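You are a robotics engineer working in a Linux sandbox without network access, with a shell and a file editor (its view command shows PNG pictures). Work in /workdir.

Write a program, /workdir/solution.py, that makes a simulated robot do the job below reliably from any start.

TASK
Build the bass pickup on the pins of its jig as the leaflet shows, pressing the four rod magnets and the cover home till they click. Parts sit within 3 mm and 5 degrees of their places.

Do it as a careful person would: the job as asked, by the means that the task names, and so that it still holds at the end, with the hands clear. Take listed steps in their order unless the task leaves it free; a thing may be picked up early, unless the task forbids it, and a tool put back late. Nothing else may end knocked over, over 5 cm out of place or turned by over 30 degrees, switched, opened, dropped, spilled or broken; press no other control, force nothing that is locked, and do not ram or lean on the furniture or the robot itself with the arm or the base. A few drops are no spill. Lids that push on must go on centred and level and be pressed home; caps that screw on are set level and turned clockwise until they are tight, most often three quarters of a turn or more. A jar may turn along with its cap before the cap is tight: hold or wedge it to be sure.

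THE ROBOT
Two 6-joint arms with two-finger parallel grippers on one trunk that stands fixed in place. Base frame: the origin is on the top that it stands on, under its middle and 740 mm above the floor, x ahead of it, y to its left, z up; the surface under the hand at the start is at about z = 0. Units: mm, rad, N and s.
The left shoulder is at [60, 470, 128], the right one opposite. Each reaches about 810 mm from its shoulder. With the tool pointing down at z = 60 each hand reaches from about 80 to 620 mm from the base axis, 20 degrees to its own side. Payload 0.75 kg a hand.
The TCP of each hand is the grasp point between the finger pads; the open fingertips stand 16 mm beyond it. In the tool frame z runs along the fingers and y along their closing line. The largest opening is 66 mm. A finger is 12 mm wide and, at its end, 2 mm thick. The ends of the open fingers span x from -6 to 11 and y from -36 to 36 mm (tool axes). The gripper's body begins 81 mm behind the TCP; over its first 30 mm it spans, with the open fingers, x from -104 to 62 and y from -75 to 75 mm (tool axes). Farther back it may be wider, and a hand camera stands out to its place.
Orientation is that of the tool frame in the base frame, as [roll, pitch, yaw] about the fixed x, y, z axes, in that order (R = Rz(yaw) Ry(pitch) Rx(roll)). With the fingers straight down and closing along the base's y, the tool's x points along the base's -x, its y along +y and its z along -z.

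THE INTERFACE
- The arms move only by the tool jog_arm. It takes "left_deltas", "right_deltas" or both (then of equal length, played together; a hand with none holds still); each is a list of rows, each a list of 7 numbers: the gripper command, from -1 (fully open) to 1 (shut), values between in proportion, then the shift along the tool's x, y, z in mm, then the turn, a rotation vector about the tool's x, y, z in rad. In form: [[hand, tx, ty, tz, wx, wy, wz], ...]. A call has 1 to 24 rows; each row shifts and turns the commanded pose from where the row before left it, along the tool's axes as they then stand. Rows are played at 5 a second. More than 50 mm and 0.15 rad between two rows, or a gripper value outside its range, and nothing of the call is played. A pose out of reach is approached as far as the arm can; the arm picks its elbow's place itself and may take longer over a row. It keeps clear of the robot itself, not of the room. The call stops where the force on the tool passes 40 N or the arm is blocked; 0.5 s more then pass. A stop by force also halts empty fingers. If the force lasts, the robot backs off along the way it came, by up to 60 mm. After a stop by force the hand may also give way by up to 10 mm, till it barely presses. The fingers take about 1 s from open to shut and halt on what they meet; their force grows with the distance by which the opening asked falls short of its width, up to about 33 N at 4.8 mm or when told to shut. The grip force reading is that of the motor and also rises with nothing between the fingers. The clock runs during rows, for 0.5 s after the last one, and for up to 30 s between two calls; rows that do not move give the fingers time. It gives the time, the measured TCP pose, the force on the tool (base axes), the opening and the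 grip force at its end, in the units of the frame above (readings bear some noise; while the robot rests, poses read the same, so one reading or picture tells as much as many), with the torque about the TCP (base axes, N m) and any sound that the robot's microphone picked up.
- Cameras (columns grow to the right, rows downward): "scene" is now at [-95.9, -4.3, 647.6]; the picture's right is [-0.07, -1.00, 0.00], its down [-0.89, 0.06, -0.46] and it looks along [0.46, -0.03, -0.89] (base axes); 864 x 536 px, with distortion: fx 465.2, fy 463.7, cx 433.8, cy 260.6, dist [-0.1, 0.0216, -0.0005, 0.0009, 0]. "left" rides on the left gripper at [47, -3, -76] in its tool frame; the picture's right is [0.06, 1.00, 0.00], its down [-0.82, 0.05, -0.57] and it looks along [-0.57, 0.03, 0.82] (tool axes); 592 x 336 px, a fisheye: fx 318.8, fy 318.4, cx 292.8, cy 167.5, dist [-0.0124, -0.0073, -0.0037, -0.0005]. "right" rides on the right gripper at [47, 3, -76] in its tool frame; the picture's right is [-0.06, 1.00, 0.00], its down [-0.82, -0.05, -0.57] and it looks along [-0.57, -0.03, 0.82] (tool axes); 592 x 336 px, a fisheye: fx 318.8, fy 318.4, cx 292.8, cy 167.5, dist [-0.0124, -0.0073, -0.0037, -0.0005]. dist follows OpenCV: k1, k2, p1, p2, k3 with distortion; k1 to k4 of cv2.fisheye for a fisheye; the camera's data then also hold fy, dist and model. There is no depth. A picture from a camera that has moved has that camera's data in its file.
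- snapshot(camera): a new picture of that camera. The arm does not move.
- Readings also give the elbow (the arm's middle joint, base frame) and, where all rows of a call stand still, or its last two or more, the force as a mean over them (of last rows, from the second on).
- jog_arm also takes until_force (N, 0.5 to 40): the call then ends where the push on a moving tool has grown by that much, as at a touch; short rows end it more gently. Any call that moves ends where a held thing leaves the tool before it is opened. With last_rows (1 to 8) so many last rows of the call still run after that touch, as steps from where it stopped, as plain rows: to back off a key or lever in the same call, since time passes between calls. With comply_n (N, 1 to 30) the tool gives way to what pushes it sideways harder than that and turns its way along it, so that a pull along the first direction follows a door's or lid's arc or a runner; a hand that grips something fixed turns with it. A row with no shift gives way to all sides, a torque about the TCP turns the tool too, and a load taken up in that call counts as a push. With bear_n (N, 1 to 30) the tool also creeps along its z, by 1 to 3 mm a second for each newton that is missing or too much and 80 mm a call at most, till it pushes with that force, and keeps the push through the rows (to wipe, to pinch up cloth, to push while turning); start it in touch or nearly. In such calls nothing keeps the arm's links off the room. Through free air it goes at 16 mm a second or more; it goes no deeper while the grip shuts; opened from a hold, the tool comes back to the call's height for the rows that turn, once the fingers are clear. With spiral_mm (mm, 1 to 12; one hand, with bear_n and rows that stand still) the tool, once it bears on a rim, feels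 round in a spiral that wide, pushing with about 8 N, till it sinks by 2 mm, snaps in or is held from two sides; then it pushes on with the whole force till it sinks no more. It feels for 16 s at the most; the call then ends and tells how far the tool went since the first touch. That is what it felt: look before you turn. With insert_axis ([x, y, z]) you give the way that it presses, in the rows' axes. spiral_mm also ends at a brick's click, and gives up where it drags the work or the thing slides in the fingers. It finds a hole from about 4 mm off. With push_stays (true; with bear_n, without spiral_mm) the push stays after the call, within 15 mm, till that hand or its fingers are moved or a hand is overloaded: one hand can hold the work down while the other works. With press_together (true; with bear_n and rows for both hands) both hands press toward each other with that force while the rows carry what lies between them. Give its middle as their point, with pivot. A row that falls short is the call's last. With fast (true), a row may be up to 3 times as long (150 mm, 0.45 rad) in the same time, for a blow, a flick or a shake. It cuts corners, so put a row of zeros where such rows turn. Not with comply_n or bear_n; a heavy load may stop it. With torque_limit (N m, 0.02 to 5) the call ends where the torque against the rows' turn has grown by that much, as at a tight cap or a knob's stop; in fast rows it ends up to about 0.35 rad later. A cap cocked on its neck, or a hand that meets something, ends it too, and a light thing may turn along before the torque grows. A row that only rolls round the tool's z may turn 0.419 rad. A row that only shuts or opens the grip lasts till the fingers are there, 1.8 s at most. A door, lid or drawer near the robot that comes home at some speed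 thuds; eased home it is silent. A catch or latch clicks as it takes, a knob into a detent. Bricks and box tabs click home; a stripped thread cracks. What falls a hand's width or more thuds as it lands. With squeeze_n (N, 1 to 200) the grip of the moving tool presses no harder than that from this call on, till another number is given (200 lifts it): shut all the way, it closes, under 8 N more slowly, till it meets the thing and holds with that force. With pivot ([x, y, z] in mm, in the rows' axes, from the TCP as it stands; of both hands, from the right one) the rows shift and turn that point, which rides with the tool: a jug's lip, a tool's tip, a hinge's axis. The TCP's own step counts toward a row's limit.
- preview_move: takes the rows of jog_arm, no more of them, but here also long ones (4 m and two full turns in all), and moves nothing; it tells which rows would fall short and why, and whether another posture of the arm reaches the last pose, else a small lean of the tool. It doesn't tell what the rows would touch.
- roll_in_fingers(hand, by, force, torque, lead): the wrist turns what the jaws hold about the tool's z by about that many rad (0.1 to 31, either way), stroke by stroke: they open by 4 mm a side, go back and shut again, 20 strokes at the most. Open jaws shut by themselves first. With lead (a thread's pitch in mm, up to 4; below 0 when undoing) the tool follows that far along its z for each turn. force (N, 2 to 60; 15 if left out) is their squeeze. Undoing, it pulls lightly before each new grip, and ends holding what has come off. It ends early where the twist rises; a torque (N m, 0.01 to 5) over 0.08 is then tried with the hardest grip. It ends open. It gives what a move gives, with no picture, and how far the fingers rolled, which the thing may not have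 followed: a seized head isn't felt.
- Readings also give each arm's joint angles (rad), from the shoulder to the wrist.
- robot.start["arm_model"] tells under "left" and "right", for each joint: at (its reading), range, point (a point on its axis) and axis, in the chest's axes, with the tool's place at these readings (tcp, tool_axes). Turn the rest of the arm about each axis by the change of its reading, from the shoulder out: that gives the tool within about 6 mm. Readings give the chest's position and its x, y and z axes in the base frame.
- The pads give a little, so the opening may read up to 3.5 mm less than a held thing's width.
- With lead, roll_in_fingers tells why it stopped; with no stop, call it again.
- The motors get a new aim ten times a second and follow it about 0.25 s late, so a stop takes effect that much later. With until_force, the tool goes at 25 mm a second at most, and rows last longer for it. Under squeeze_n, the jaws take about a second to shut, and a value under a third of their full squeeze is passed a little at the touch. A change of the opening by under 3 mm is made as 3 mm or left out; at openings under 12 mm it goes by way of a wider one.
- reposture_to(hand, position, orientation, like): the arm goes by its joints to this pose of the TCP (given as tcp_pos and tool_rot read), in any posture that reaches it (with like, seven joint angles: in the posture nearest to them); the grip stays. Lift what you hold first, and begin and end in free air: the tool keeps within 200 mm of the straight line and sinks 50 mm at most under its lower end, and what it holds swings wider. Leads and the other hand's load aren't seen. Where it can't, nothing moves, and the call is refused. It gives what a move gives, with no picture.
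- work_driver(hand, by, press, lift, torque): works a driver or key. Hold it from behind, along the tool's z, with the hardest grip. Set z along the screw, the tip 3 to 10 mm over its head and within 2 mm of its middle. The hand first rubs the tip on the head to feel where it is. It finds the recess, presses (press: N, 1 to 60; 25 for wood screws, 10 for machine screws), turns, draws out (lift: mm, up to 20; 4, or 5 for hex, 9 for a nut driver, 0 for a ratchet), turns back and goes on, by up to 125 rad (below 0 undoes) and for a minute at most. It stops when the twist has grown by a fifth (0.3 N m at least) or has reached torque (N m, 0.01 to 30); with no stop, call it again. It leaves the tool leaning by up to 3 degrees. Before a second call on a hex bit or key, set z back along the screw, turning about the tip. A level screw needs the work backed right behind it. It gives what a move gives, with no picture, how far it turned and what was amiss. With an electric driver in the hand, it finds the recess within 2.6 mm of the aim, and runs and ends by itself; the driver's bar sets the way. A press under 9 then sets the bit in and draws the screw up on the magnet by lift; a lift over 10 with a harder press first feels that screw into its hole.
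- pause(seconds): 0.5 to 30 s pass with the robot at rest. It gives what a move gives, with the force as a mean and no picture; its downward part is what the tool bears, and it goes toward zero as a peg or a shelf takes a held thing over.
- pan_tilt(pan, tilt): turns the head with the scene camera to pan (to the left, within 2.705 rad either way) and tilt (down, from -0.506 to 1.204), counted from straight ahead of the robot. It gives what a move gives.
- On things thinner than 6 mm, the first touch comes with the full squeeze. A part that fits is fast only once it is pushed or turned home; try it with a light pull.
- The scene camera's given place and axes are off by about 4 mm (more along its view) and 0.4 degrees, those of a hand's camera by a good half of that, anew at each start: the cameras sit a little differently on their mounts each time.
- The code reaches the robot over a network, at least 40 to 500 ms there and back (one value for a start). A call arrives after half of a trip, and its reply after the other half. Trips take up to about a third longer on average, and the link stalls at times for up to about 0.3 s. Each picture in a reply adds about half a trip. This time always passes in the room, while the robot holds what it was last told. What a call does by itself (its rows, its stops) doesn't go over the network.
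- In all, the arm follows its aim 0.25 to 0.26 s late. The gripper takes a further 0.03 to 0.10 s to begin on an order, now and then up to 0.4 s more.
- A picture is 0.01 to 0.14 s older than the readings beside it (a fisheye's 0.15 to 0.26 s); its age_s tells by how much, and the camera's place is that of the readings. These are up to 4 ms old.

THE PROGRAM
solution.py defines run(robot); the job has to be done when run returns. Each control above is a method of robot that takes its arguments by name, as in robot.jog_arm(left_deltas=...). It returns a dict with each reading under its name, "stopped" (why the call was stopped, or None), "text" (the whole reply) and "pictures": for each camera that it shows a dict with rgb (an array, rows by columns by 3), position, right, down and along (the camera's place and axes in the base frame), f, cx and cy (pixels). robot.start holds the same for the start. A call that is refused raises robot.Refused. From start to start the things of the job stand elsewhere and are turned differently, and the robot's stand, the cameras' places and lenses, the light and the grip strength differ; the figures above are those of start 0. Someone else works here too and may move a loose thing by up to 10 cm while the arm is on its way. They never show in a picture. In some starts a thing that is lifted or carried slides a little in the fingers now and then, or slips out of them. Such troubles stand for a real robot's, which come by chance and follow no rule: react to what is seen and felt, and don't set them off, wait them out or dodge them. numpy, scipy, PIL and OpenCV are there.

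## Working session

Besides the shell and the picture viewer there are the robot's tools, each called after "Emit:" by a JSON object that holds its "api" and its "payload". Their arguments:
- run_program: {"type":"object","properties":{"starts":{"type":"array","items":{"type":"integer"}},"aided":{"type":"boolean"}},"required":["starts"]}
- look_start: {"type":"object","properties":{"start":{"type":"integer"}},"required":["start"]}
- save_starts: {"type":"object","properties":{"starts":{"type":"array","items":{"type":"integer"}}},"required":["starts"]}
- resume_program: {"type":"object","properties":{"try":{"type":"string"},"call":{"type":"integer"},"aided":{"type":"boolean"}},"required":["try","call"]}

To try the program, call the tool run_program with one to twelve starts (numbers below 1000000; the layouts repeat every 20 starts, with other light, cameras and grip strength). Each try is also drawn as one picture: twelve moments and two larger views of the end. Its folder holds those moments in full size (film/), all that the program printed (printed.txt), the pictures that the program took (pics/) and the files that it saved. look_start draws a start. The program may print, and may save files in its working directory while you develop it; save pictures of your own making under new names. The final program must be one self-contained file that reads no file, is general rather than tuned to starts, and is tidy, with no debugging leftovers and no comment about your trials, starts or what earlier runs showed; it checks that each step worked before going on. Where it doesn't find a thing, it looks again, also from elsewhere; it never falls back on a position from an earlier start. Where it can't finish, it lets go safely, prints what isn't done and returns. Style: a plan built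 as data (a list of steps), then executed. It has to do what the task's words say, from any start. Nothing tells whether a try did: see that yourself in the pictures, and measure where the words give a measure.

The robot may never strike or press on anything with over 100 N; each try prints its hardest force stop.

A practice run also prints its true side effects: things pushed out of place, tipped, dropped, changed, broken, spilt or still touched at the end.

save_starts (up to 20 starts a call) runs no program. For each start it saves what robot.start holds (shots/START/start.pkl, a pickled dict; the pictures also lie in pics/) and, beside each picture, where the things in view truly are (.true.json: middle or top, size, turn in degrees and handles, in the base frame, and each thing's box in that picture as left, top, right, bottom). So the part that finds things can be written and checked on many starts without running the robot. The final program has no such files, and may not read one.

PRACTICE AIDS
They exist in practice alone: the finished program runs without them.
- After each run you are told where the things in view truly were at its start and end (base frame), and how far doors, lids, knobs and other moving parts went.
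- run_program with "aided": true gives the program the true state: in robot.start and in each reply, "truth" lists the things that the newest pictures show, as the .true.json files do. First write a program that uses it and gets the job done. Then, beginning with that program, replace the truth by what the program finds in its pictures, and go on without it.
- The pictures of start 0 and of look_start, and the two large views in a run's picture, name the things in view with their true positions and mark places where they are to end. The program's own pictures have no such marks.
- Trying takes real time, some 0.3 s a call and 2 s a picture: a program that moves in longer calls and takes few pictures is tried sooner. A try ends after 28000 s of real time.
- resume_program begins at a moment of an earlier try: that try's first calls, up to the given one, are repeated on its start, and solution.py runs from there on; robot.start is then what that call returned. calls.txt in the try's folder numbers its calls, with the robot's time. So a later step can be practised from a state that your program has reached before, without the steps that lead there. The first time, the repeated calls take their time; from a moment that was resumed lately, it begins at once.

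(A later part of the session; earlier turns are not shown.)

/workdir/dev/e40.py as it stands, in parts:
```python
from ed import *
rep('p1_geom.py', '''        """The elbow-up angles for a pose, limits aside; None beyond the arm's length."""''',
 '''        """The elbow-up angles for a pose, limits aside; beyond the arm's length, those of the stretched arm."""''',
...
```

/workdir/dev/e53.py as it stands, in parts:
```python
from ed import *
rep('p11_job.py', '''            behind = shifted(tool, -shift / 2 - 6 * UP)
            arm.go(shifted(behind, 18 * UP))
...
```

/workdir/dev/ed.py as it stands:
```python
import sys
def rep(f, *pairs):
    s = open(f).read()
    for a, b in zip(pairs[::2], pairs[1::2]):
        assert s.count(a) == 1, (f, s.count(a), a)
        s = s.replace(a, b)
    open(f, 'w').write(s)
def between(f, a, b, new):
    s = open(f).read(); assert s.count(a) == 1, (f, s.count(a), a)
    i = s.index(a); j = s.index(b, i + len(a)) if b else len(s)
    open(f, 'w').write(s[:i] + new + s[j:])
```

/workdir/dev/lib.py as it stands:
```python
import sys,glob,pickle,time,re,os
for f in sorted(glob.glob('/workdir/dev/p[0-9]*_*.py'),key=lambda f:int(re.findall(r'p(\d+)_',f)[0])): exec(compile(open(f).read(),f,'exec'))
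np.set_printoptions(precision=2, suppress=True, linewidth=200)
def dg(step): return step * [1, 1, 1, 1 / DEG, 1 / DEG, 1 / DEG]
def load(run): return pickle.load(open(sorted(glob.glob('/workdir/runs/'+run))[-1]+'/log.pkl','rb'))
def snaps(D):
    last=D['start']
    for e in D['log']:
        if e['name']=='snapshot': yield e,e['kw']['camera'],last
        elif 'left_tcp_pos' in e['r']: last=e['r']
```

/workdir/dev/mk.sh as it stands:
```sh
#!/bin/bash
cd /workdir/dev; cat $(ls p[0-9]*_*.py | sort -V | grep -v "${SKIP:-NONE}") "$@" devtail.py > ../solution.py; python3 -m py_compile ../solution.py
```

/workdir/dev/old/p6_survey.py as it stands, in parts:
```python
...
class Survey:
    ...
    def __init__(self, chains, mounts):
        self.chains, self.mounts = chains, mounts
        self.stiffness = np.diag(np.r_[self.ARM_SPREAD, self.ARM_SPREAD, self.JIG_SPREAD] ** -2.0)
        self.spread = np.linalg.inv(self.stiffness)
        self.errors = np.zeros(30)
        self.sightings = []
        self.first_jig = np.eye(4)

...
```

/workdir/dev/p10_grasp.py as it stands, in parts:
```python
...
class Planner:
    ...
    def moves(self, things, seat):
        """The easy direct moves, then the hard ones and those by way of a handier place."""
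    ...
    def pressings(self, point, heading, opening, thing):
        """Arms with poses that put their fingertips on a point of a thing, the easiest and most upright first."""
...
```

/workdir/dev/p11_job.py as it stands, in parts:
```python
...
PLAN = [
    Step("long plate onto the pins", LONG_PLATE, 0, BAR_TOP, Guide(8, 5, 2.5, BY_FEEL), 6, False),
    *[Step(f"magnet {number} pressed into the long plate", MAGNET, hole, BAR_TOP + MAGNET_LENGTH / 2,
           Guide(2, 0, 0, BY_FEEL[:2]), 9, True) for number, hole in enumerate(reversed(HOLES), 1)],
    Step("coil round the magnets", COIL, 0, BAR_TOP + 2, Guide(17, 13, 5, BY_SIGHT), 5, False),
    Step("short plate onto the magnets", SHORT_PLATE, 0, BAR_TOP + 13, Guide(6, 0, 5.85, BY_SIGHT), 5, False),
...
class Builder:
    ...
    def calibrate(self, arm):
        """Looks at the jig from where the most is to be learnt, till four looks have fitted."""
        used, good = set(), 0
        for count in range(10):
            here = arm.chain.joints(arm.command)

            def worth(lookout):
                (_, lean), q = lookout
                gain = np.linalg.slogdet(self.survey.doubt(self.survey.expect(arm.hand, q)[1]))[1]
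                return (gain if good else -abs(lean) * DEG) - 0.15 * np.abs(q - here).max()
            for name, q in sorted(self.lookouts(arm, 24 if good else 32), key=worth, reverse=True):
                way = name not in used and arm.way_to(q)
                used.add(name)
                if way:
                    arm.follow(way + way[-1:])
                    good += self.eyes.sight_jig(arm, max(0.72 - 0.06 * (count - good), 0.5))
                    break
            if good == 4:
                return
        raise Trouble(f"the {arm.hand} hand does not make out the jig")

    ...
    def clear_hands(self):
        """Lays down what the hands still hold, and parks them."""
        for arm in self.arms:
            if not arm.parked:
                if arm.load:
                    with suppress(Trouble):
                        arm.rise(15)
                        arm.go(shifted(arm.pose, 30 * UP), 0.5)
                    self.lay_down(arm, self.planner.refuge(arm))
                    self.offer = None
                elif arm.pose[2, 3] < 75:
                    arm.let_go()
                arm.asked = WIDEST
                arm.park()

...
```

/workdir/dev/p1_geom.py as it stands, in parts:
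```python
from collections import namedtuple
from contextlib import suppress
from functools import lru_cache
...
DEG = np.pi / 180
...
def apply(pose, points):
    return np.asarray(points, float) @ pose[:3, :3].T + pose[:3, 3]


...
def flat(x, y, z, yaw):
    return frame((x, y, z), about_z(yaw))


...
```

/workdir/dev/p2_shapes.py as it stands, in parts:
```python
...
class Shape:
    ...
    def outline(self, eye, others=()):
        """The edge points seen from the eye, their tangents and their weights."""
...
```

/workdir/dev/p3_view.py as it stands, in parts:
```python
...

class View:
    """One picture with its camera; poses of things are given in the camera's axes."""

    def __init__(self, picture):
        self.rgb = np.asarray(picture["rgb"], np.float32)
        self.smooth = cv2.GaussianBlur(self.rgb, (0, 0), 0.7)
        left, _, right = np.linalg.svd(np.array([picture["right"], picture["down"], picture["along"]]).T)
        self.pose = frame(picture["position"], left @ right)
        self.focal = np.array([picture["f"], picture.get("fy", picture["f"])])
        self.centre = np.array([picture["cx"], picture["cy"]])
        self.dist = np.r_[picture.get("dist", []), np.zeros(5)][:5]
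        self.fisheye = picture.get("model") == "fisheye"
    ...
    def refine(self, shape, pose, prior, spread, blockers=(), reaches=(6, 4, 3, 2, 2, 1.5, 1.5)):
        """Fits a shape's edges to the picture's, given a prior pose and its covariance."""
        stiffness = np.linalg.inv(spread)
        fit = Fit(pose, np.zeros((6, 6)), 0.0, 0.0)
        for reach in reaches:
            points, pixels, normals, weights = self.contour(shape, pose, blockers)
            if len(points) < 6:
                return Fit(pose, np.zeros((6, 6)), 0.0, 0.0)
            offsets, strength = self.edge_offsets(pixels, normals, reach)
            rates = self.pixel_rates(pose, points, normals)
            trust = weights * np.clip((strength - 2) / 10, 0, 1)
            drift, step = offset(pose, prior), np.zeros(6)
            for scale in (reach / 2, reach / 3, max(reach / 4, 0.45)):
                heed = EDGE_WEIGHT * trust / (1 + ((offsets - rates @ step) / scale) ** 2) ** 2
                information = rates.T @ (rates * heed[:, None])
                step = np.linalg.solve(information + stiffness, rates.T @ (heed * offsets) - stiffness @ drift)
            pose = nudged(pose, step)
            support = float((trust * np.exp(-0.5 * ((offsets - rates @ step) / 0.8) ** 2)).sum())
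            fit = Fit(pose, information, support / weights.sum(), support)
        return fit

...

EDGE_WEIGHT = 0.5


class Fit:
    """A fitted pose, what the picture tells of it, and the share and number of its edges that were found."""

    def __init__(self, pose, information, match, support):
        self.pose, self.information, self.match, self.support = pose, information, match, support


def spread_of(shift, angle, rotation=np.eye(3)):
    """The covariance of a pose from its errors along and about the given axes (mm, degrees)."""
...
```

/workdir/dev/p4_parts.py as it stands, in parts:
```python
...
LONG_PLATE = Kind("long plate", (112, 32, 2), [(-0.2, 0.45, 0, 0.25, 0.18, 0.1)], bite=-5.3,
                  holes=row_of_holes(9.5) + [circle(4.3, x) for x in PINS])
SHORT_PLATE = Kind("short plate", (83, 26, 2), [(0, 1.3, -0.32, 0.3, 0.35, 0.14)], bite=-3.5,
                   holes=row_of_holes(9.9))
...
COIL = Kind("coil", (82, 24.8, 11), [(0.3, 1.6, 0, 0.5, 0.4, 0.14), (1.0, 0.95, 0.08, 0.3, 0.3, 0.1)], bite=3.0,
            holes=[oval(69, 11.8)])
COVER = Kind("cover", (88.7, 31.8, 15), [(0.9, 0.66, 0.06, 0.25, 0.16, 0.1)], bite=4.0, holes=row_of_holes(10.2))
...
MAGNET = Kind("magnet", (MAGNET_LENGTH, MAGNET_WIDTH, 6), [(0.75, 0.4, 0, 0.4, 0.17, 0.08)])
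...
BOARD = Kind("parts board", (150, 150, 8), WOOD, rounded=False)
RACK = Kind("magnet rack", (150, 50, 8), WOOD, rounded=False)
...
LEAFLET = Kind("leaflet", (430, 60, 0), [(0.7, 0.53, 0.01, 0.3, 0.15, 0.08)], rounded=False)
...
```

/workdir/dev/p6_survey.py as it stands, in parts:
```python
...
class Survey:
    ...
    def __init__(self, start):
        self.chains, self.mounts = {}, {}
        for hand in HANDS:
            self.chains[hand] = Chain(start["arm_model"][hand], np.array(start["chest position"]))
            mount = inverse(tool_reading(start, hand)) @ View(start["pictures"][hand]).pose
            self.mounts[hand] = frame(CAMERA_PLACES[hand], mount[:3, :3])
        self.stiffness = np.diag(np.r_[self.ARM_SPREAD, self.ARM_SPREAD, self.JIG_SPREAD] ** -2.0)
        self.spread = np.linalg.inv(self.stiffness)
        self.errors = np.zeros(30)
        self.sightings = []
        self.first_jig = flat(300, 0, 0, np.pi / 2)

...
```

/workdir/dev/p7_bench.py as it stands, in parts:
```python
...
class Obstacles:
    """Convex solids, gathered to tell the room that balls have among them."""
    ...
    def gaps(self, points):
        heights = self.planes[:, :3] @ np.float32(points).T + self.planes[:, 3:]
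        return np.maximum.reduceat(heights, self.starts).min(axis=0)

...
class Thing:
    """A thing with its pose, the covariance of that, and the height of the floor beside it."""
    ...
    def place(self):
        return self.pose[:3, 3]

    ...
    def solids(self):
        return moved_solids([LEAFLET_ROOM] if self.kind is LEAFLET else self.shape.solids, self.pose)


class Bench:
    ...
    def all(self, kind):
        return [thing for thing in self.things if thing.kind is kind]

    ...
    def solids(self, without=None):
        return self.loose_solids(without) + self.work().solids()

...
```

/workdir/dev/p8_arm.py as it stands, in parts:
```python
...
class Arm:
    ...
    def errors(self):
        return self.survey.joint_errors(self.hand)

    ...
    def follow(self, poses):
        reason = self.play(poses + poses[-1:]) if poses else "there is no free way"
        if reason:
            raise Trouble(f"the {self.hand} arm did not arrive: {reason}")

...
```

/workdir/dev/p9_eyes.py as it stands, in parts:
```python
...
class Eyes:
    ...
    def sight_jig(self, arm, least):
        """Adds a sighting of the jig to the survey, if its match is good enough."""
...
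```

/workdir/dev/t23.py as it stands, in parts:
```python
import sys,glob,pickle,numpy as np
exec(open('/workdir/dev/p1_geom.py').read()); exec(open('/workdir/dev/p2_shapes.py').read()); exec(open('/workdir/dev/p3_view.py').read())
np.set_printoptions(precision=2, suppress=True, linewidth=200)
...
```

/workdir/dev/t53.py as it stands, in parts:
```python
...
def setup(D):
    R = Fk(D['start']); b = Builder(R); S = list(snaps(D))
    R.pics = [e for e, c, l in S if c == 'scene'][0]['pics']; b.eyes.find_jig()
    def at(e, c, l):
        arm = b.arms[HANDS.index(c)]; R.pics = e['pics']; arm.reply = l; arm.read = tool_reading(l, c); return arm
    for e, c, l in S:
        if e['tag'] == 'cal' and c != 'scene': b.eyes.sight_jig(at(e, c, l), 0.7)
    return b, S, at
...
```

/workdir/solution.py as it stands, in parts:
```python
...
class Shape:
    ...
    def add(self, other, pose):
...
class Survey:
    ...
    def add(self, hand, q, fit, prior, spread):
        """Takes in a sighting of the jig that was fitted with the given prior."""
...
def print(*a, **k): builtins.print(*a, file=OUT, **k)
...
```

View /workdir/v/a.png

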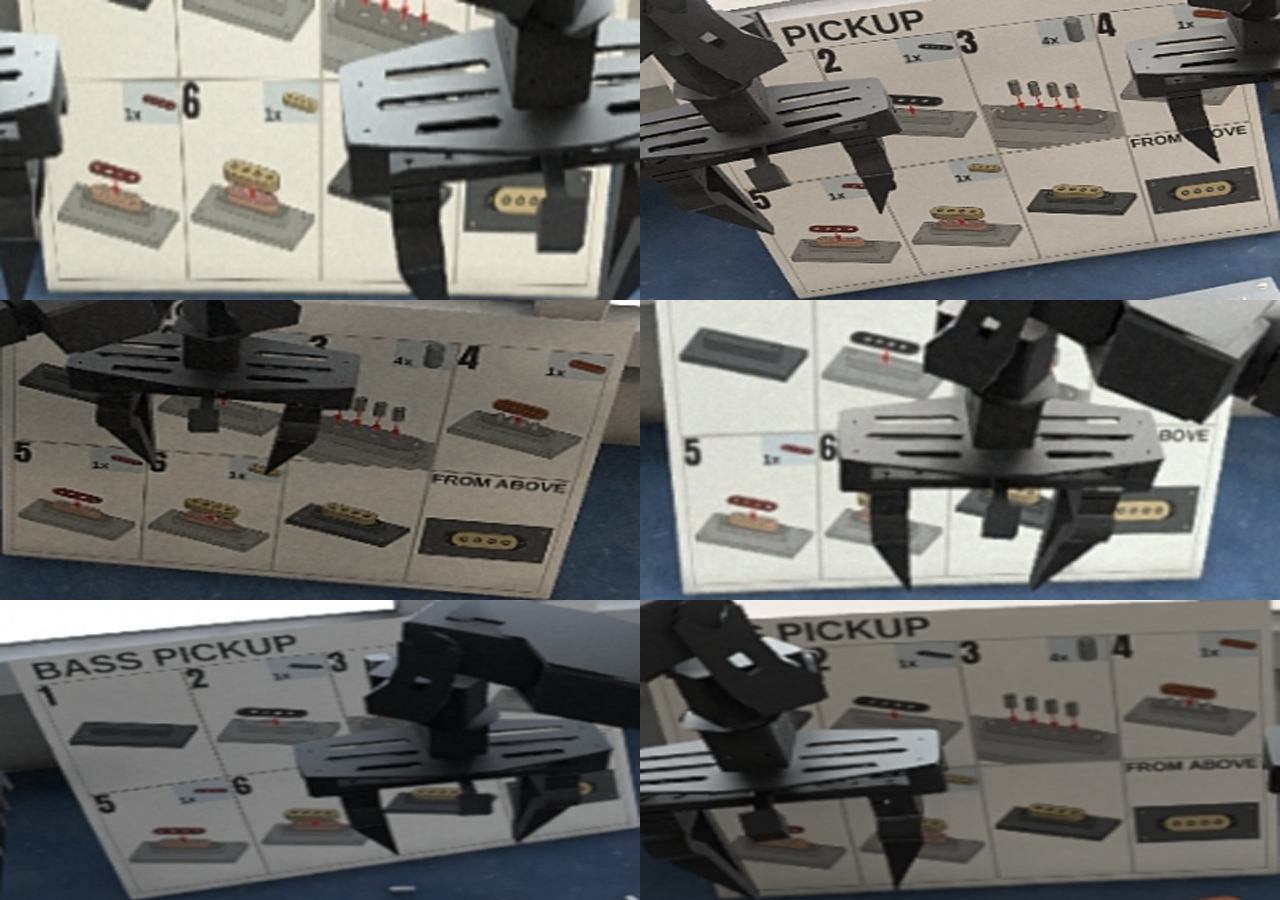

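```bash
cd /workdir; ls v pics | head -60; ls start0 start0/pics
```

```text
pics:

v:
a.png
b.png
g_copper.png
g_jig.png
g_long.png
g_oval.png
g_short.png
leaf.png
m0.png
m1.png
m2.png
m3.png
m4.png
s0_coil.png
s0_cover.png
s0_jig.png
s0_long.png
s0_magnet.png
s0_rack.png
s0_scene.png
s0_short.png
s117.png
s119.png
s2_coil.png
s2_cover.png
s2_jig.png
s2_long.png
s2_magnet.png
s2_rack.png
s2_scene.png
s2_short.png
start0:
pics

start0/pics:
000_left.json
000_left.png
000_right.json
000_right.png
000_scene.json
000_scene.png
```

```bash
cd /workdir/dev; cat > fin.sh <<'EOF'
#!/bin/bash
cd /workdir/dev; cat $(ls p[0-9]*_*.py | sort -V) > ../solution.py; python3 -m py_compile ../solution.py
EOF
chmod +x fin.sh; cat $(ls p[0-9]*_*.py | sort -V) > /tmp/final.py; awk 'length>120{print FILENAME": "FNR": "length}' p[0-9]*_*.py; python3 - <<'EOF'
import ast, collections, re
src=open('/tmp/final.py').read(); t=ast.parse(src)
defs=set(); uses=collections.Counter()
for n in ast.walk(t):
    if isinstance(n,(ast.FunctionDef,ast.ClassDef)): defs.add(n.name)
    elif isinstance(n,ast.Name):
        (defs.add(n.id) if isinstance(n.ctx,ast.Store) else uses.update([n.id]))
    elif isinstance(n,ast.Attribute):
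        (defs.add(n.attr) if isinstance(n.ctx,ast.Store) else uses.update([n.attr]))
    elif isinstance(n,ast.alias): defs.add(n.asname or n.name)
print('unused', [d for d in defs if not uses[d]])
for f in ast.walk(t):
    if isinstance(f,ast.FunctionDef):
        names={n.id for n in ast.walk(f) if isinstance(n,ast.Name) and isinstance(n.ctx,ast.Load)}
        u=[a.arg for a in f.args.args if a.arg not in names and a.arg!='self']
        st={n.id for n in ast.walk(f) if isinstance(n,ast.Name) and isinstance(n.ctx,ast.Store)}-names-{'_'}
        if u or st: print(f.name,u,st)
print(len(src.split('\n')), len(src))
EOF
grep -n "#" /tmp/final.py | grep -v "# -----"
```

```text
unused ['_', '__init__', 'run']
1990 96121
828:    # A joint slides once its command leads it by more than its play, and creeps by a share of a smaller lead.
```

```bash
cd /workdir/dev; cat > e54.py <<'EOF'
from ed import *
rep('p1_geom.py', '''from collections import namedtuple
''', '''"""Builds the bass pickup on its jig: long plate, four magnets, coil, short plate and cover.

The scene camera finds the things by colour and outline. Each hand then looks at the jig from several sides, which
tells how far off its readings are. For each step of PLAN the planner picks a hand and a grasp, the hand's camera
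leads the part to its seat, and the step counts as done once the part is seen there or is heard to click home.

Lengths are in mm, angles in rad and forces in N; a pose is a 4 x 4 matrix in the base frame unless told otherwise.
"""
from collections import namedtuple
''')
rep('p3_view.py', '''EDGE_WEIGHT = 0.5


class Fit:
    """A fitted pose, what the picture tells of it, and the share and number of its edges that were found."""

    def __init__(self, pose, information, match, support):
        self.pose, self.information, self.match, self.support = pose, information, match, support


''', '', '''class View:
    """One picture with its camera; poses of things are given in the camera's axes."""

''', '''class Fit(namedtuple("Fit", "pose information match support")):
    """A fitted pose, what the picture tells of it, and the share and number of its edges that were found."""


class View:
    """One picture with its camera; poses of things are given in the camera's axes."""

    EDGE_WEIGHT = 0.5

''', 'heed = EDGE_WEIGHT', 'heed = self.EDGE_WEIGHT')
rep('p6_survey.py', 'self.first_jig = flat(300, 0, 0, np.pi / 2)', 'self.first_jig = np.eye(4)')
rep('p11_job.py', '''                if way:
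                    arm.follow(way + way[-1:])
                    good += self.eyes.sight_jig(arm, max(0.72 - 0.06 * (count - good), 0.5))
                    break
''', '''                if way:
                    with suppress(Trouble):
                        arm.follow(way + way[-1:])
                        good += self.eyes.sight_jig(arm, max(0.72 - 0.06 * (count - good), 0.5))
                    break
''')
EOF
PYTHONPATH=. python3 e54.py; ./mk.sh; python3 - <<'EOF'
import json,glob,numpy as np
rows=[]
for s in range(20):
    f=sorted(glob.glob('/workdir/shots/%d/pics/*scene.true.json'%s))[0]
    t=json.load(open(f)); t=t if isinstance(t,list) else t.get('things',t)
    if s==0: print(t[0])
    rows.append(t)
for name in ('jig','board','rack','leaflet','coil','cover','rod'):
    P=np.array([x.get('centre',x.get('middle',x.get('top')))[:2] for t in rows for x in t if name in x['name']])
    if len(P): print(name,len(P),P.min(0),P.max(0))
EOF
```

```text
{'name': 'long bobbin plate', 'centre': [326.0, 187.0, 17.0], 'size': [112.0, 32.0, 2.0], 'yaw': -94.0, 'tilt': 0, 'foot_top_z': [16.0, 18.0], 'box': [270, 205, 337, 223]}
board 20 [158. 134.] [366. 332.]
rack 20 [ 150. -290.] [ 430. -140.]
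leaflet 19 [ 462. -143.] [657. 128.]
coil 20 [  65. -377.] [546.  75.]
cover 20 [  98. -443.] [490.  71.]
rod 80 [  47. -422.] [516. 100.]
```

```bash
cd /workdir/dev; cat > t82.py <<'EOF'
from t53 import *
import json
D = load('048_start164'); b, S, at = setup(D); b.survey.errors[:] = 0
rng = np.random.default_rng(int(sys.argv[1]))
L = []
for s in range(20):
    t = json.load(open(sorted(glob.glob('/workdir/shots/%d/pics/*scene.true.json' % s))[0])); L.append(t if isinstance(t, list) else t['things'])
# least gaps in the real layouts
KIND = dict(long=LONG_PLATE, shor=SHORT_PLATE, copp=COIL, oval=COVER, ribb=BOARD, magn=RACK, leaf=LEAFLET)
res = []
t0 = time.time()
while time.time() - t0 < 500:
    jig = np.array([rng.choice([220, 270, 320, 370, 420]), rng.choice([-120, -70, -20, 30, 80]), 0.])
    b.survey.first_jig = flat(*jig, np.pi / 2); b.bench.built = []; b.bench.far_edge = 760
    a = rng.uniform(-120, -50) * DEG; bp = flat(*(jig + [rng.uniform(-110, 20), rng.uniform(210, 290), 0]), a)
    T = [Thing(BOARD, bp), Thing(RACK, flat(*(jig + [-70, -220, 0]), np.pi / 2)), Thing(LEAFLET, flat(jig[0] + rng.uniform(190, 240), jig[1] + rng.uniform(-70, 90), 0, rng.uniform(-102, -77) * DEG)),
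         Thing(LONG_PLATE, bp @ flat(0, -40, 16, 0), floor=8), Thing(SHORT_PLATE, bp @ flat(0, 40, 16, 0), floor=8)]
    b.bench.things = T
    for kind in (COIL, COVER, MAGNET, MAGNET, MAGNET, MAGNET):
        while True:
            t = Thing(kind, flat(*(jig[:2] + [rng.uniform(-230, 200), rng.uniform(-380, 150)]), 0, rng.uniform(0, 7)) @ kind.lying)
            pts = apply(t.pose, t.shape.edges[:, :3]); pts[:, 2] = 6
            if t.place[0] > 45 and Obstacles(b.bench.solids() + b.bench.robot_solids).gaps(pts).min() > 14: break
        T.append(t)
    for k, step in enumerate(PLAN):
        things = b.bench.all(step.kind); b.planner.tried = []
        m = next(iter(b.planner.moves(things, step.seat)), None)
        res.append((step.kind.name, 'none' if m is None else 'stage' if isinstance(m.goal, Thing) else 'seat'))
        if m is None or m.cost > 9: print('jig', jig[:2], step.name[:9], res[-1][1], m and round(m.cost, 1), [(t.place[:2].round().tolist(), round(t.heading / DEG)) for t in things], 'draw', len(b.planner.pressings(things[0].top, 0, 0, things[0])), flush=True)
        T.remove(m.thing if m else things[0]); b.bench.built.append(Thing(step.kind, step.seat))
import collections; print(len(res) // 8, sorted(collections.Counter(res).items()))
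EOF
(OMP_NUM_THREADS=1 python3 t82.py 1 > /tmp/a1 2>&1 &  OMP_NUM_THREADS=1 python3 t82.py 2 > /tmp/a2 2>&1; wait); cat /tmp/a1 /tmp/a2 | cut -c1-330 | tail -70
```

```text
jig [220. -70.] long plat none None [([81.0, 208.0], -74)] draw 4
jig [220.  30.] long plat none None [([110.0, 326.0], -116)] draw 0
106 [(('coil', 'seat'), 102), (('coil', 'stage'), 4), (('cover', 'seat'), 102), (('cover', 'stage'), 4), (('long plate', 'none'), 2), (('long plate', 'seat'), 100), (('long plate', 'stage'), 4), (('magnet', 'seat'), 313), (('magnet', 'stage'), 111), (('short plate', 'seat'), 105), (('short plate', 'stage'), 1)]
jig [220.  30.] long plat none None [([88.0, 287.0], -79)] draw 4
jig [ 220. -120.] long plat none None [([73.0, 145.0], -96)] draw 2
jig [220.  80.] long plat none None [([73.0, 317.0], -87)] draw 0
jig [220.  80.] coil roun none None [([45.0, -177.0], -87)] draw 2
jig [ 220. -120.] long plat none None [([83.0, 83.0], -74)] draw 2
101 [(('coil', 'none'), 1), (('coil', 'seat'), 96), (('coil', 'stage'), 4), (('cover', 'seat'), 92), (('cover', 'stage'), 9), (('long plate', 'none'), 4), (('long plate', 'seat'), 96), (('long plate', 'stage'), 1), (('magnet', 'seat'), 303), (('magnet', 'stage'), 101), (('short plate', 'seat'), 100), (('short plate', 'stage'), 1
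```

```bash
cd /workdir/dev; ./fin.sh; mkdir -p old/v54; cp p*.py devtail.py old/v54/; cp ../solution.py old/v54/solution.py; grep -c "truth\|pickle\|open(" ../solution.py; tail -12 ../solution.py; md5sum ../solution.py
```

```text
0


def run(robot):
    builder, steps = Builder(robot), list(PLAN)
    try:
        builder.prepare(steps)
        while steps:
            builder.carry_out(steps)
            print("done:", steps.pop(0).name)
    except Exception as error:
        print(f"stopped: {error}; not done: {', '.join(step.name for step in steps)}")
        builder.give_up()
e7127a0e9eae2c37efe5344ba22f7f3d  ../solution.py
```

Emit:
{"api": "run_program", "payload": {"starts": [216,217,218,219,220,221,222,223,224,225,226,227]}}

```text
start 216: the program ran to its end; ended at 900 s after 567 calls; force stops 0; side effects: none; picture: runs/049_start216/film.png
truly, at the start (base frame, mm): long bobbin plate middle [283.0, 166.0, 17.0], turned -89.0 degrees; copper coil middle [434.0, -21.0, 6.0], turned 82.0 degrees; short bobbin plate middle [363.0, 168.0, 17.0], turned -89.0 degrees; rod magnet middle [206.0, 10.0, 5.0], turned -81.0 degrees; rod magnet middle [62.0, -282.0, 5.0], turned -157.0 degrees; rod magnet middle [157.0, -93.0, 5.0], turned -96.0 degrees; rod magnet middle [147.0, -42.0, 5.0], turned -3.0 degrees; oval pickup cover middle [442.0, -341.0, 8.0], turned 166.0 degrees; ribbed parts board middle [323.0, 167.0, 8.0], turned -89.0 degrees; magnet rack middle [250.0, -240.0, 7.0], turned -90.0 degrees; leaflet middle [606.0, 47.0, 133.0], turned -85.0 degrees
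truly, at the end (base frame, mm): long bobbin plate middle [320.0, -20.0, 31.0], turned 90.0 degrees; copper coil middle [321.0, -20.0, 38.0], turned 91.0 degrees; short bobbin plate middle [320.0, -20.0, 44.0], turned -90.0 degrees; rod magnet middle [320.0, -10.0, 40.0], turned -64.0 degrees; rod magnet middle [320.0, -48.0, 40.0], turned -49.0 degrees; rod magnet middle [320.0, 9.0, 40.0], turned -61.0 degrees; rod magnet middle [320.0, -29.0, 40.0], turned -28.0 degrees; oval pickup cover middle [320.0, -20.0, 40.0], turned -91.0 degrees; magnet rack middle [250.0, -240.0, 7.0], turned -90.0 degrees; ribbed parts board middle [323.0, 167.0, 8.0], turned -89.0 degrees
done: long plate onto the pins
done: magnet 1 pressed into the long plate
magnet 2 pressed into the long plate: the magnet is not where it was
done: magnet 2 pressed into the long plate
done: magnet 3 pressed into the long plate
done: magnet 4 pressed into the long plate
done: coil round the magnets
done: short plate onto the magnets
done: cover pressed on

start 217: the program ran to its end; ended at 702 s after 460 calls; force stops 0; side effects: none; picture: runs/049_start217/film.png
truly, at the start (base frame, mm): long bobbin plate middle [206.0, 162.0, 17.0], turned -99.0 degrees; copper coil middle [490.0, -34.0, 6.0], turned -74.0 degrees; short bobbin plate middle [285.0, 150.0, 17.0], turned -99.0 degrees; rod magnet middle [297.0, -39.0, 5.0], turned -153.0 degrees; rod magnet middle [255.0, -174.0, 13.0], turned -53.0 degrees; rod magnet middle [466.0, -145.0, 5.0], turned 36.0 degrees; rod magnet middle [387.0, -92.0, 5.0], turned 89.0 degrees; oval pickup cover middle [252.0, -339.0, 8.0], turned 38.0 degrees; magnet rack middle [270.0, -151.0, 7.0], turned -60.0 degrees; ribbed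 parts board middle [246.0, 156.0, 8.0], turned -99.0 degrees; leaflet middle [642.0, 106.0, 133.0], turned -88.0 degrees
truly, at the end (base frame, mm): long bobbin plate middle [370.0, 30.0, 31.0], turned -90.0 degrees; short bobbin plate middle [370.0, 29.0, 44.0], turned -90.0 degrees; rod magnet middle [370.0, 20.0, 40.0], turned -75.0 degrees; rod magnet middle [370.0, 1.0, 40.0], turned -103.0 degrees; rod magnet middle [370.0, 39.0, 40.0], turned -106.0 degrees; rod magnet middle [370.0, 58.0, 40.0], turned -76.0 degrees; oval pickup cover middle [370.0, 30.0, 40.0], turned -90.0 degrees; ribbed parts board middle [246.0, 156.0, 8.0], turned -99.0 degrees; magnet rack middle [266.0, -149.0, 7.0], turned -63.0 degrees
done: long plate onto the pins
magnet 1 pressed into the long plate: the magnet is not where it was
done: magnet 1 pressed into the long plate
done: magnet 2 pressed into the long plate
done: magnet 3 pressed into the long plate
done: magnet 4 pressed into the long plate
done: coil round the magnets
done: short plate onto the magnets
done: cover pressed on

start 218: the program ran to its end; ended at 826 s after 508 calls; force stops 0; side effects: none; picture: runs/049_start218/film.png
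truly, at the start (base frame, mm): long bobbin plate middle [231.0, 178.0, 17.0], turned -77.0 degrees; copper coil middle [392.0, -301.0, 6.0], turned 19.0 degrees; short bobbin plate middle [309.0, 195.0, 17.0], turned -77.0 degrees; rod magnet middle [167.0, -288.0, 5.0], turned 17.0 degrees; rod magnet middle [379.0, -204.0, 5.0], turned 147.0 degrees; rod magnet middle [442.0, -249.0, 5.0], turned -87.0 degrees; rod magnet middle [210.0, -76.0, 5.0], turned 118.0 degrees; oval pickup cover middle [254.0, -360.0, 8.0], turned -4.0 degrees; ribbed parts board middle [270.0, 186.0, 8.0], turned -77.0 degrees; magnet rack middle [250.0, -240.0, 7.0], turned -90.0 degrees; leaflet middle [592.0, -9.0, 133.0], turned -89.0 degrees
truly, at the end (base frame, mm): long bobbin plate middle [320.0, -20.0, 31.0], turned 90.0 degrees; short bobbin plate middle [320.0, -20.0, 44.0], turned 91.0 degrees; rod magnet middle [320.0, -48.0, 40.0], turned -58.0 degrees; rod magnet middle [320.0, -10.0, 40.0], turned -89.0 degrees; rod magnet middle [320.0, -29.0, 40.0], turned -109.0 degrees; rod magnet middle [320.0, 9.0, 40.0], turned 18.0 degrees; oval pickup cover middle [320.0, -20.0, 40.0], turned 90.0 degrees; magnet rack middle [250.0, -240.0, 7.0], turned -90.0 degrees; ribbed parts board middle [270.0, 186.0, 8.0], turned -77.0 degrees
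done: long plate onto the pins
done: magnet 1 pressed into the long plate
done: magnet 2 pressed into the long plate
done: magnet 3 pressed into the long plate
done: magnet 4 pressed into the long plate
done: coil round the magnets
done: short plate onto the magnets
done: cover pressed on

start 219: the program ran to its end; ended at 1013 s after 609 calls; force stops 0; side effects: none; picture: runs/049_start219/film.png
truly, at the start (base frame, mm): long bobbin plate middle [155.0, 149.0, 17.0], turned -113.0 degrees; copper coil middle [201.0, -137.0, 6.0], turned 30.0 degrees; short bobbin plate middle [229.0, 119.0, 17.0], turned -113.0 degrees; rod magnet middle [329.0, -257.0, 5.0], turned 50.0 degrees; rod magnet middle [188.0, -326.0, 5.0], turned -76.0 degrees; rod magnet middle [454.0, -224.0, 5.0], turned 148.0 degrees; rod magnet middle [399.0, -255.0, 5.0], turned -41.0 degrees; oval pickup cover middle [399.0, -151.0, 8.0], turned -103.0 degrees; ribbed parts board middle [192.0, 134.0, 8.0], turned -113.0 degrees; leaflet middle [604.0, -115.0, 133.0], turned -94.0 degrees; magnet rack middle [250.0, -290.0, 7.0], turned -90.0 degrees
truly, at the end (base frame, mm): long bobbin plate middle [320.0, -70.0, 31.0], turned -90.0 degrees; short bobbin plate middle [320.0, -70.0, 44.0], turned -90.0 degrees; rod magnet middle [320.0, -41.0, 40.0], turned -89.0 degrees; rod magnet middle [320.0, -98.0, 40.0], turned -67.0 degrees; rod magnet middle [320.0, -79.0, 40.0], turned -61.0 degrees; rod magnet middle [320.0, -60.0, 40.0], turned -121.0 degrees; oval pickup cover middle [320.0, -70.0, 40.0], turned -90.0 degrees; magnet rack middle [250.0, -290.0, 7.0], turned -90.0 degrees; short tone bar middle [200.0, 810.0, 7.0], turned 0.0 degrees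; ribbed parts board middle [192.0, 134.0, 8.0], turned -113.0 degrees
done: long plate onto the pins
done: magnet 1 pressed into the long plate
magnet 2 pressed into the long plate: the hand has less room at the magnet than it seemed
done: magnet 2 pressed into the long plate
done: magnet 3 pressed into the long plate
done: magnet 4 pressed into the long plate
done: coil round the magnets
done: short plate onto the magnets
done: cover pressed on

start 220: the program ran to its end; ended at 975 s after 748 calls; force stops 0; side effects: none; picture: runs/049_start220/film.png
truly, at the start (base frame, mm): long bobbin plate middle [326.0, 187.0, 17.0], turned -94.0 degrees; copper coil middle [407.0, 69.0, 6.0], turned -7.0 degrees; short bobbin plate middle [406.0, 181.0, 17.0], turned -94.0 degrees; rod magnet middle [297.0, 49.0, 5.0], turned 12.0 degrees; rod magnet middle [460.0, -171.0, 5.0], turned -114.0 degrees; rod magnet middle [459.0, -259.0, 5.0], turned -48.0 degrees; rod magnet middle [516.0, -124.0, 5.0], turned -24.0 degrees; oval pickup cover middle [184.0, 5.0, 8.0], turned -115.0 degrees; ribbed parts board middle [366.0, 184.0, 8.0], turned -94.0 degrees; magnet rack middle [430.0, -279.0, 7.0], turned -51.0 degrees; leaflet middle [657.0, -37.0, 133.0], turned -95.0 degrees
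truly, at the end (base frame, mm): long bobbin plate middle [370.0, -70.0, 31.0], turned 90.0 degrees; short bobbin plate middle [370.0, -70.0, 44.0], turned 90.0 degrees; rod magnet middle [370.0, -79.0, 40.0], turned -86.0 degrees; rod magnet middle [370.0, -98.0, 40.0], turned -92.0 degrees; rod magnet middle [370.0, -60.0, 40.0], turned -26.0 degrees; rod magnet middle [370.0, -41.0, 40.0], turned -85.0 degrees; oval pickup cover middle [370.0, -70.0, 40.0], turned -90.0 degrees; magnet rack middle [430.0, -279.0, 7.0], turned -51.0 degrees; ribbed parts board middle [366.0, 184.0, 8.0], turned -94.0 degrees; short tone bar middle [250.0, 810.0, 7.0], turned 0.0 degrees
done: long plate onto the pins
done: magnet 1 pressed into the long plate
magnet 2 pressed into the long plate: the magnet is not where it was
done: magnet 2 pressed into the long plate
done: magnet 3 pressed into the long plate
done: magnet 4 pressed into the long plate
done: coil round the magnets
done: short plate onto the magnets
done: cover pressed on

start 221: the program ran to its end; ended at 1073 s after 636 calls; force stops 0; side effects: none; picture: runs/049_start221/film.png
truly, at the start (base frame, mm): long bobbin plate middle [273.0, 143.0, 17.0], turned -57.0 degrees; copper coil middle [546.0, -268.0, 6.0], turned -32.0 degrees; short bobbin plate middle [340.0, 187.0, 17.0], turned -57.0 degrees; rod magnet middle [357.0, 25.0, 5.0], turned -97.0 degrees; rod magnet middle [283.0, -261.0, 5.0], turned 67.0 degrees; rod magnet middle [206.0, 17.0, 5.0], turned 113.0 degrees; rod magnet middle [399.0, -90.0, 5.0], turned 164.0 degrees; oval pickup cover middle [98.0, -78.0, 8.0], turned 55.0 degrees; ribbed parts board middle [307.0, 165.0, 8.0], turned -57.0 degrees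; leaflet middle [539.0, 32.0, 133.0], turned -86.0 degrees; magnet rack middle [200.0, -290.0, 7.0], turned -90.0 degrees
truly, at the end (base frame, mm): long bobbin plate middle [270.0, -70.0, 31.0], turned 90.0 degrees; short bobbin plate middle [270.0, -70.0, 44.0], turned 91.0 degrees; rod magnet middle [270.0, -79.0, 40.0], turned -48.0 degrees; rod magnet middle [270.0, -41.0, 40.0], turned -75.0 degrees; rod magnet middle [270.0, -98.0, 40.0], turned -72.0 degrees; rod magnet middle [270.0, -60.0, 40.0], turned -15.0 degrees; oval pickup cover middle [270.0, -70.0, 40.0], turned 90.0 degrees; magnet rack middle [200.0, -290.0, 7.0], turned -90.0 degrees; ribbed parts board middle [307.0, 165.0, 8.0], turned -57.0 degrees
done: long plate onto the pins
done: magnet 1 pressed into the long plate
done: magnet 2 pressed into the long plate
done: magnet 3 pressed into the long plate
done: magnet 4 pressed into the long plate
done: coil round the magnets
done: short plate onto the magnets
done: cover pressed on

start 222: the program ran to its end; ended at 671 s after 433 calls; force stops 0; side effects: none; picture: runs/049_start222/film.png
truly, at the start (base frame, mm): long bobbin plate middle [306.0, 349.0, 17.0], turned -116.0 degrees; copper coil middle [464.0, 75.0, 6.0], turned -161.0 degrees; short bobbin plate middle [378.0, 314.0, 17.0], turned -116.0 degrees; rod magnet middle [173.0, 76.0, 5.0], turned 43.0 degrees; rod magnet middle [197.0, -41.0, 5.0], turned 16.0 degrees; rod magnet middle [209.0, 74.0, 5.0], turned -26.0 degrees; rod magnet middle [283.0, 64.0, 5.0], turned 39.0 degrees; oval pickup cover middle [406.0, -77.0, 8.0], turned 40.0 degrees; ribbed parts board middle [342.0, 332.0, 8.0], turned -116.0 degrees; magnet rack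 middle [300.0, -140.0, 7.0], turned -90.0 degrees
truly, at the end (base frame, mm): long bobbin plate middle [370.0, 80.0, 31.0], turned -90.0 degrees; short bobbin plate middle [370.0, 79.0, 44.0], turned 91.0 degrees; rod magnet middle [370.0, 108.0, 40.0], turned -114.0 degrees; rod magnet middle [370.0, 51.0, 40.0], turned -90.0 degrees; rod magnet middle [370.0, 70.0, 40.0], turned -116.0 degrees; rod magnet middle [370.0, 89.0, 40.0], turned -134.0 degrees; oval pickup cover middle [370.0, 80.0, 40.0], turned 90.0 degrees; ribbed parts board middle [342.0, 332.0, 8.0], turned -116.0 degrees; magnet rack middle [300.0, -140.0, 7.0], turned -90.0 degrees
done: long plate onto the pins
done: magnet 1 pressed into the long plate
done: magnet 2 pressed into the long plate
done: magnet 3 pressed into the long plate
done: magnet 4 pressed into the long plate
done: coil round the magnets
done: short plate onto the magnets
done: cover pressed on

start 223: the program ran to its end; ended at 786 s after 564 calls; force stops 0; side effects: none; picture: runs/049_start223/film.png
truly, at the start (base frame, mm): long bobbin plate middle [195.0, 182.0, 17.0], turned -59.0 degrees; copper coil middle [320.0, -325.0, 6.0], turned 59.0 degrees; short bobbin plate middle [263.0, 223.0, 17.0], turned -59.0 degrees; rod magnet middle [183.0, 49.0, 5.0], turned 47.0 degrees; rod magnet middle [327.0, -178.0, 5.0], turned 63.0 degrees; rod magnet middle [215.0, -422.0, 5.0], turned 156.0 degrees; rod magnet middle [47.0, -221.0, 5.0], turned -6.0 degrees; oval pickup cover middle [131.0, -163.0, 8.0], turned -10.0 degrees; leaflet middle [492.0, 14.0, 133.0], turned -95.0 degrees; ribbed parts board middle [229.0, 203.0, 8.0], turned -59.0 degrees; magnet rack middle [200.0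, -290.0, 7.0], turned -90.0 degrees
truly, at the end (base frame, mm): long bobbin plate middle [270.0, -70.0, 31.0], turned 90.0 degrees; copper coil middle [270.0, -71.0, 38.0], turned 91.0 degrees; short bobbin plate middle [270.0, -71.0, 44.0], turned 90.0 degrees; rod magnet middle [270.0, -80.0, 40.0], turned -90.0 degrees; rod magnet middle [270.0, -61.0, 40.0], turned -60.0 degrees; rod magnet middle [270.0, -42.0, 40.0], turned -60.0 degrees; rod magnet middle [270.0, -99.0, 40.0], turned -120.0 degrees; oval pickup cover middle [270.0, -70.0, 40.0], turned 90.0 degrees; magnet rack middle [200.0, -290.0, 7.0], turned -90.0 degrees; ribbed parts board middle [229.0, 203.0, 8.0], turned -59.0 degrees
done: long plate onto the pins
done: magnet 1 pressed into the long plate
done: magnet 2 pressed into the long plate
done: magnet 3 pressed into the long plate
done: magnet 4 pressed into the long plate
done: coil round the magnets
done: short plate onto the magnets
done: cover pressed on

start 224: the program ran to its end; ended at 893 s after 578 calls; force stops 0; side effects: none; picture: runs/049_start224/film.png
truly, at the start (base frame, mm): long bobbin plate middle [286.0, 248.0, 17.0], turned -62.0 degrees; copper coil middle [343.0, -136.0, 6.0], turned 15.0 degrees; short bobbin plate middle [357.0, 285.0, 17.0], turned -62.0 degrees; rod magnet middle [274.0, -308.0, 5.0], turned 43.0 degrees; rod magnet middle [164.0, -46.0, 5.0], turned 147.0 degrees; rod magnet middle [451.0, 99.0, 5.0], turned 33.0 degrees; rod magnet middle [440.0, -72.0, 5.0], turned -55.0 degrees; oval pickup cover middle [406.0, 71.0, 8.0], turned -90.0 degrees; ribbed parts board middle [322.0, 266.0, 8.0], turned -62.0 degrees; magnet rack middle [250.0, -190.0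, 7.0], turned -90.0 degrees; leaflet middle [593.0, 9.0, 133.0], turned -86.0 degrees
truly, at the end (base frame, mm): long bobbin plate middle [320.0, 30.0, 31.0], turned -90.0 degrees; short bobbin plate middle [320.0, 30.0, 44.0], turned -90.0 degrees; rod magnet middle [320.0, 58.0, 40.0], turned -87.0 degrees; rod magnet middle [320.0, 1.0, 40.0], turned -93.0 degrees; rod magnet middle [320.0, 20.0, 40.0], turned -90.0 degrees; rod magnet middle [320.0, 39.0, 40.0], turned -120.0 degrees; oval pickup cover middle [320.0, 30.0, 40.0], turned 90.0 degrees; ribbed parts board middle [322.0, 266.0, 8.0], turned -62.0 degrees; magnet rack middle [250.0, -190.0, 7.0], turned -90.0 degrees
done: long plate onto the pins
done: magnet 1 pressed into the long plate
done: magnet 2 pressed into the long plate
done: magnet 3 pressed into the long plate
done: magnet 4 pressed into the long plate
done: coil round the magnets
done: short plate onto the magnets
done: cover pressed on

start 225: the program ran to its end; ended at 688 s after 513 calls; force stops 0; side effects: none; picture: runs/049_start225/film.png
truly, at the start (base frame, mm): long bobbin plate middle [149.0, 248.0, 17.0], turned -109.0 degrees; copper coil middle [246.0, -130.0, 6.0], turned -86.0 degrees; short bobbin plate middle [224.0, 221.0, 17.0], turned -109.0 degrees; rod magnet middle [121.0, 44.0, 5.0], turned -122.0 degrees; rod magnet middle [291.0, -31.0, 5.0], turned -177.0 degrees; rod magnet middle [454.0, -242.0, 5.0], turned 112.0 degrees; rod magnet middle [155.0, -79.0, 5.0], turned 73.0 degrees; oval pickup cover middle [345.0, -268.0, 8.0], turned 86.0 degrees; leaflet middle [462.0, 128.0, 133.0], turned -77.0 degrees; magnet rack middle [150.0, -190.0, 7.0], turned -90.0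 degrees; ribbed parts board middle [186.0, 234.0, 8.0], turned -109.0 degrees
truly, at the end (base frame, mm): long bobbin plate middle [220.0, 30.0, 31.0], turned 90.0 degrees; short bobbin plate middle [220.0, 29.0, 44.0], turned -90.0 degrees; rod magnet middle [220.0, 39.0, 40.0], turned -48.0 degrees; rod magnet middle [220.0, 20.0, 40.0], turned -41.0 degrees; rod magnet middle [220.0, 1.0, 40.0], turned -75.0 degrees; rod magnet middle [220.0, 58.0, 40.0], turned -108.0 degrees; oval pickup cover middle [220.0, 30.0, 40.0], turned 90.0 degrees; ribbed parts board middle [186.0, 234.0, 8.0], turned -109.0 degrees; magnet rack middle [150.0, -190.0, 7.0], turned -90.0 degrees; leaflet middle [462.0, 128.0, 133.0], turned -77.0 degrees
done: long plate onto the pins
done: magnet 1 pressed into the long plate
done: magnet 2 pressed into the long plate
done: magnet 3 pressed into the long plate
magnet 4 pressed into the long plate: the magnet is not where it was
done: magnet 4 pressed into the long plate
done: coil round the magnets
done: short plate onto the magnets
done: cover pressed on

start 226: the program ran to its end; ended at 737 s after 481 calls; force stops 0; side effects: none; picture: runs/049_start226/film.png
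truly, at the start (base frame, mm): long bobbin plate middle [120.0, 211.0, 17.0], turned -109.0 degrees; copper coil middle [284.0, -224.0, 6.0], turned 166.0 degrees; short bobbin plate middle [196.0, 185.0, 17.0], turned -109.0 degrees; rod magnet middle [136.0, -109.0, 5.0], turned 83.0 degrees; rod magnet middle [311.0, -301.0, 5.0], turned 77.0 degrees; rod magnet middle [310.0, -395.0, 5.0], turned -12.0 degrees; rod magnet middle [205.0, -343.0, 5.0], turned -128.0 degrees; oval pickup cover middle [312.0, -130.0, 8.0], turned 123.0 degrees; leaflet middle [463.0, 50.0, 133.0], turned -90.0 degrees; ribbed parts board middle [158.0, 198.0, 8.0], turned -109.0 degrees; magnet rack middle [150.0, -240.0, 7.0], turned -90.0 degrees
truly, at the end (base frame, mm): long bobbin plate middle [220.0, -20.0, 31.0], turned -90.0 degrees; short bobbin plate middle [220.0, -20.0, 44.0], turned -89.0 degrees; rod magnet middle [220.0, -10.0, 40.0], turned -97.0 degrees; rod magnet middle [220.0, -29.0, 40.0], turned -75.0 degrees; rod magnet middle [220.0, 9.0, 40.0], turned -43.0 degrees; rod magnet middle [220.0, -48.0, 40.0], turned -15.0 degrees; oval pickup cover middle [220.0, -20.0, 40.0], turned 89.0 degrees; magnet rack middle [150.0, -240.0, 7.0], turned -90.0 degrees; ribbed parts board middle [158.0, 198.0, 8.0], turned -109.0 degrees
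done: long plate onto the pins
done: magnet 1 pressed into the long plate
done: magnet 2 pressed into the long plate
done: magnet 3 pressed into the long plate
done: magnet 4 pressed into the long plate
done: coil round the magnets
done: short plate onto the magnets
done: cover pressed on

start 227: the program ran to its end; ended at 716 s after 549 calls; force stops 0; side effects: none; picture: runs/049_start227/film.png
truly, at the start (base frame, mm): long bobbin plate middle [249.0, 256.0, 17.0], turned -112.0 degrees; copper coil middle [103.0, 12.0, 6.0], turned 9.0 degrees; short bobbin plate middle [323.0, 226.0, 17.0], turned -112.0 degrees; rod magnet middle [357.0, -100.0, 5.0], turned -18.0 degrees; rod magnet middle [447.0, -261.0, 5.0], turned -115.0 degrees; rod magnet middle [293.0, -132.0, 5.0], turned -65.0 degrees; rod magnet middle [179.0, 41.0, 5.0], turned 173.0 degrees; oval pickup cover middle [310.0, -217.0, 8.0], turned -98.0 degrees; ribbed parts board middle [286.0, 241.0, 8.0], turned -112.0 degrees; leaflet middle [536.0, 55.0, 133.0], turned -90.0 degrees; magnet rack middle [200.0, -190.0, 7.0], turned -90.0 degrees
truly, at the end (base frame, mm): long bobbin plate middle [270.0, 30.0, 31.0], turned -90.0 degrees; short bobbin plate middle [270.0, 29.0, 44.0], turned -90.0 degrees; rod magnet middle [270.0, 20.0, 40.0], turned -16.0 degrees; rod magnet middle [270.0, 58.0, 40.0], turned -49.0 degrees; rod magnet middle [270.0, 39.0, 40.0], turned -74.0 degrees; rod magnet middle [270.0, 1.0, 40.0], turned -113.0 degrees; oval pickup cover middle [270.0, 30.0, 40.0], turned -90.0 degrees; ribbed parts board middle [286.0, 241.0, 8.0], turned -112.0 degrees; magnet rack middle [200.0, -190.0, 7.0], turned -90.0 degrees
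done: long plate onto the pins
done: magnet 1 pressed into the long plate
done: magnet 2 pressed into the long plate
done: magnet 3 pressed into the long plate
done: magnet 4 pressed into the long plate
done: coil round the magnets
done: short plate onto the magnets
done: cover pressed on
```

```bash
cd /workdir/runs; ls 049_start217 049_start217/film; ls 049_start217/pics | tail -6; ls 049_start217/pics | wc -l; tail -4 049_start217/calls.txt; cat 049_start217/printed.txt | head -20; grep -il "pop\|snap\|thud" -r 049_start217 --include=*.txt --include=*.json | head
```

```text
049_start217:
calls.txt
film
film.png
pics
printed.txt
solution.py

049_start217/film:
00_0s.png
01_36s.png
02_73s.png
03_102s.png
04_144s.png
05_186s.png
06_289s.png
07_388s.png
08_469s.png
09_546s.png
10_630s.png
11_702s.png
479_right.json
479_right.png
485_left.json
485_left.png
502_left.json
502_left.png
174
457 696.3 s jog_arm
458 696.5 s snapshot
459 697.2 s preview_move
460 701.9 s jog_arm
done: long plate onto the pins
magnet 1 pressed into the long plate: the magnet is not where it was
done: magnet 1 pressed into the long plate
done: magnet 2 pressed into the long plate
done: magnet 3 pressed into the long plate
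done: magnet 4 pressed into the long plate
done: coil round the magnets
done: short plate onto the magnets
done: cover pressed on
049_start217/calls.txt
```

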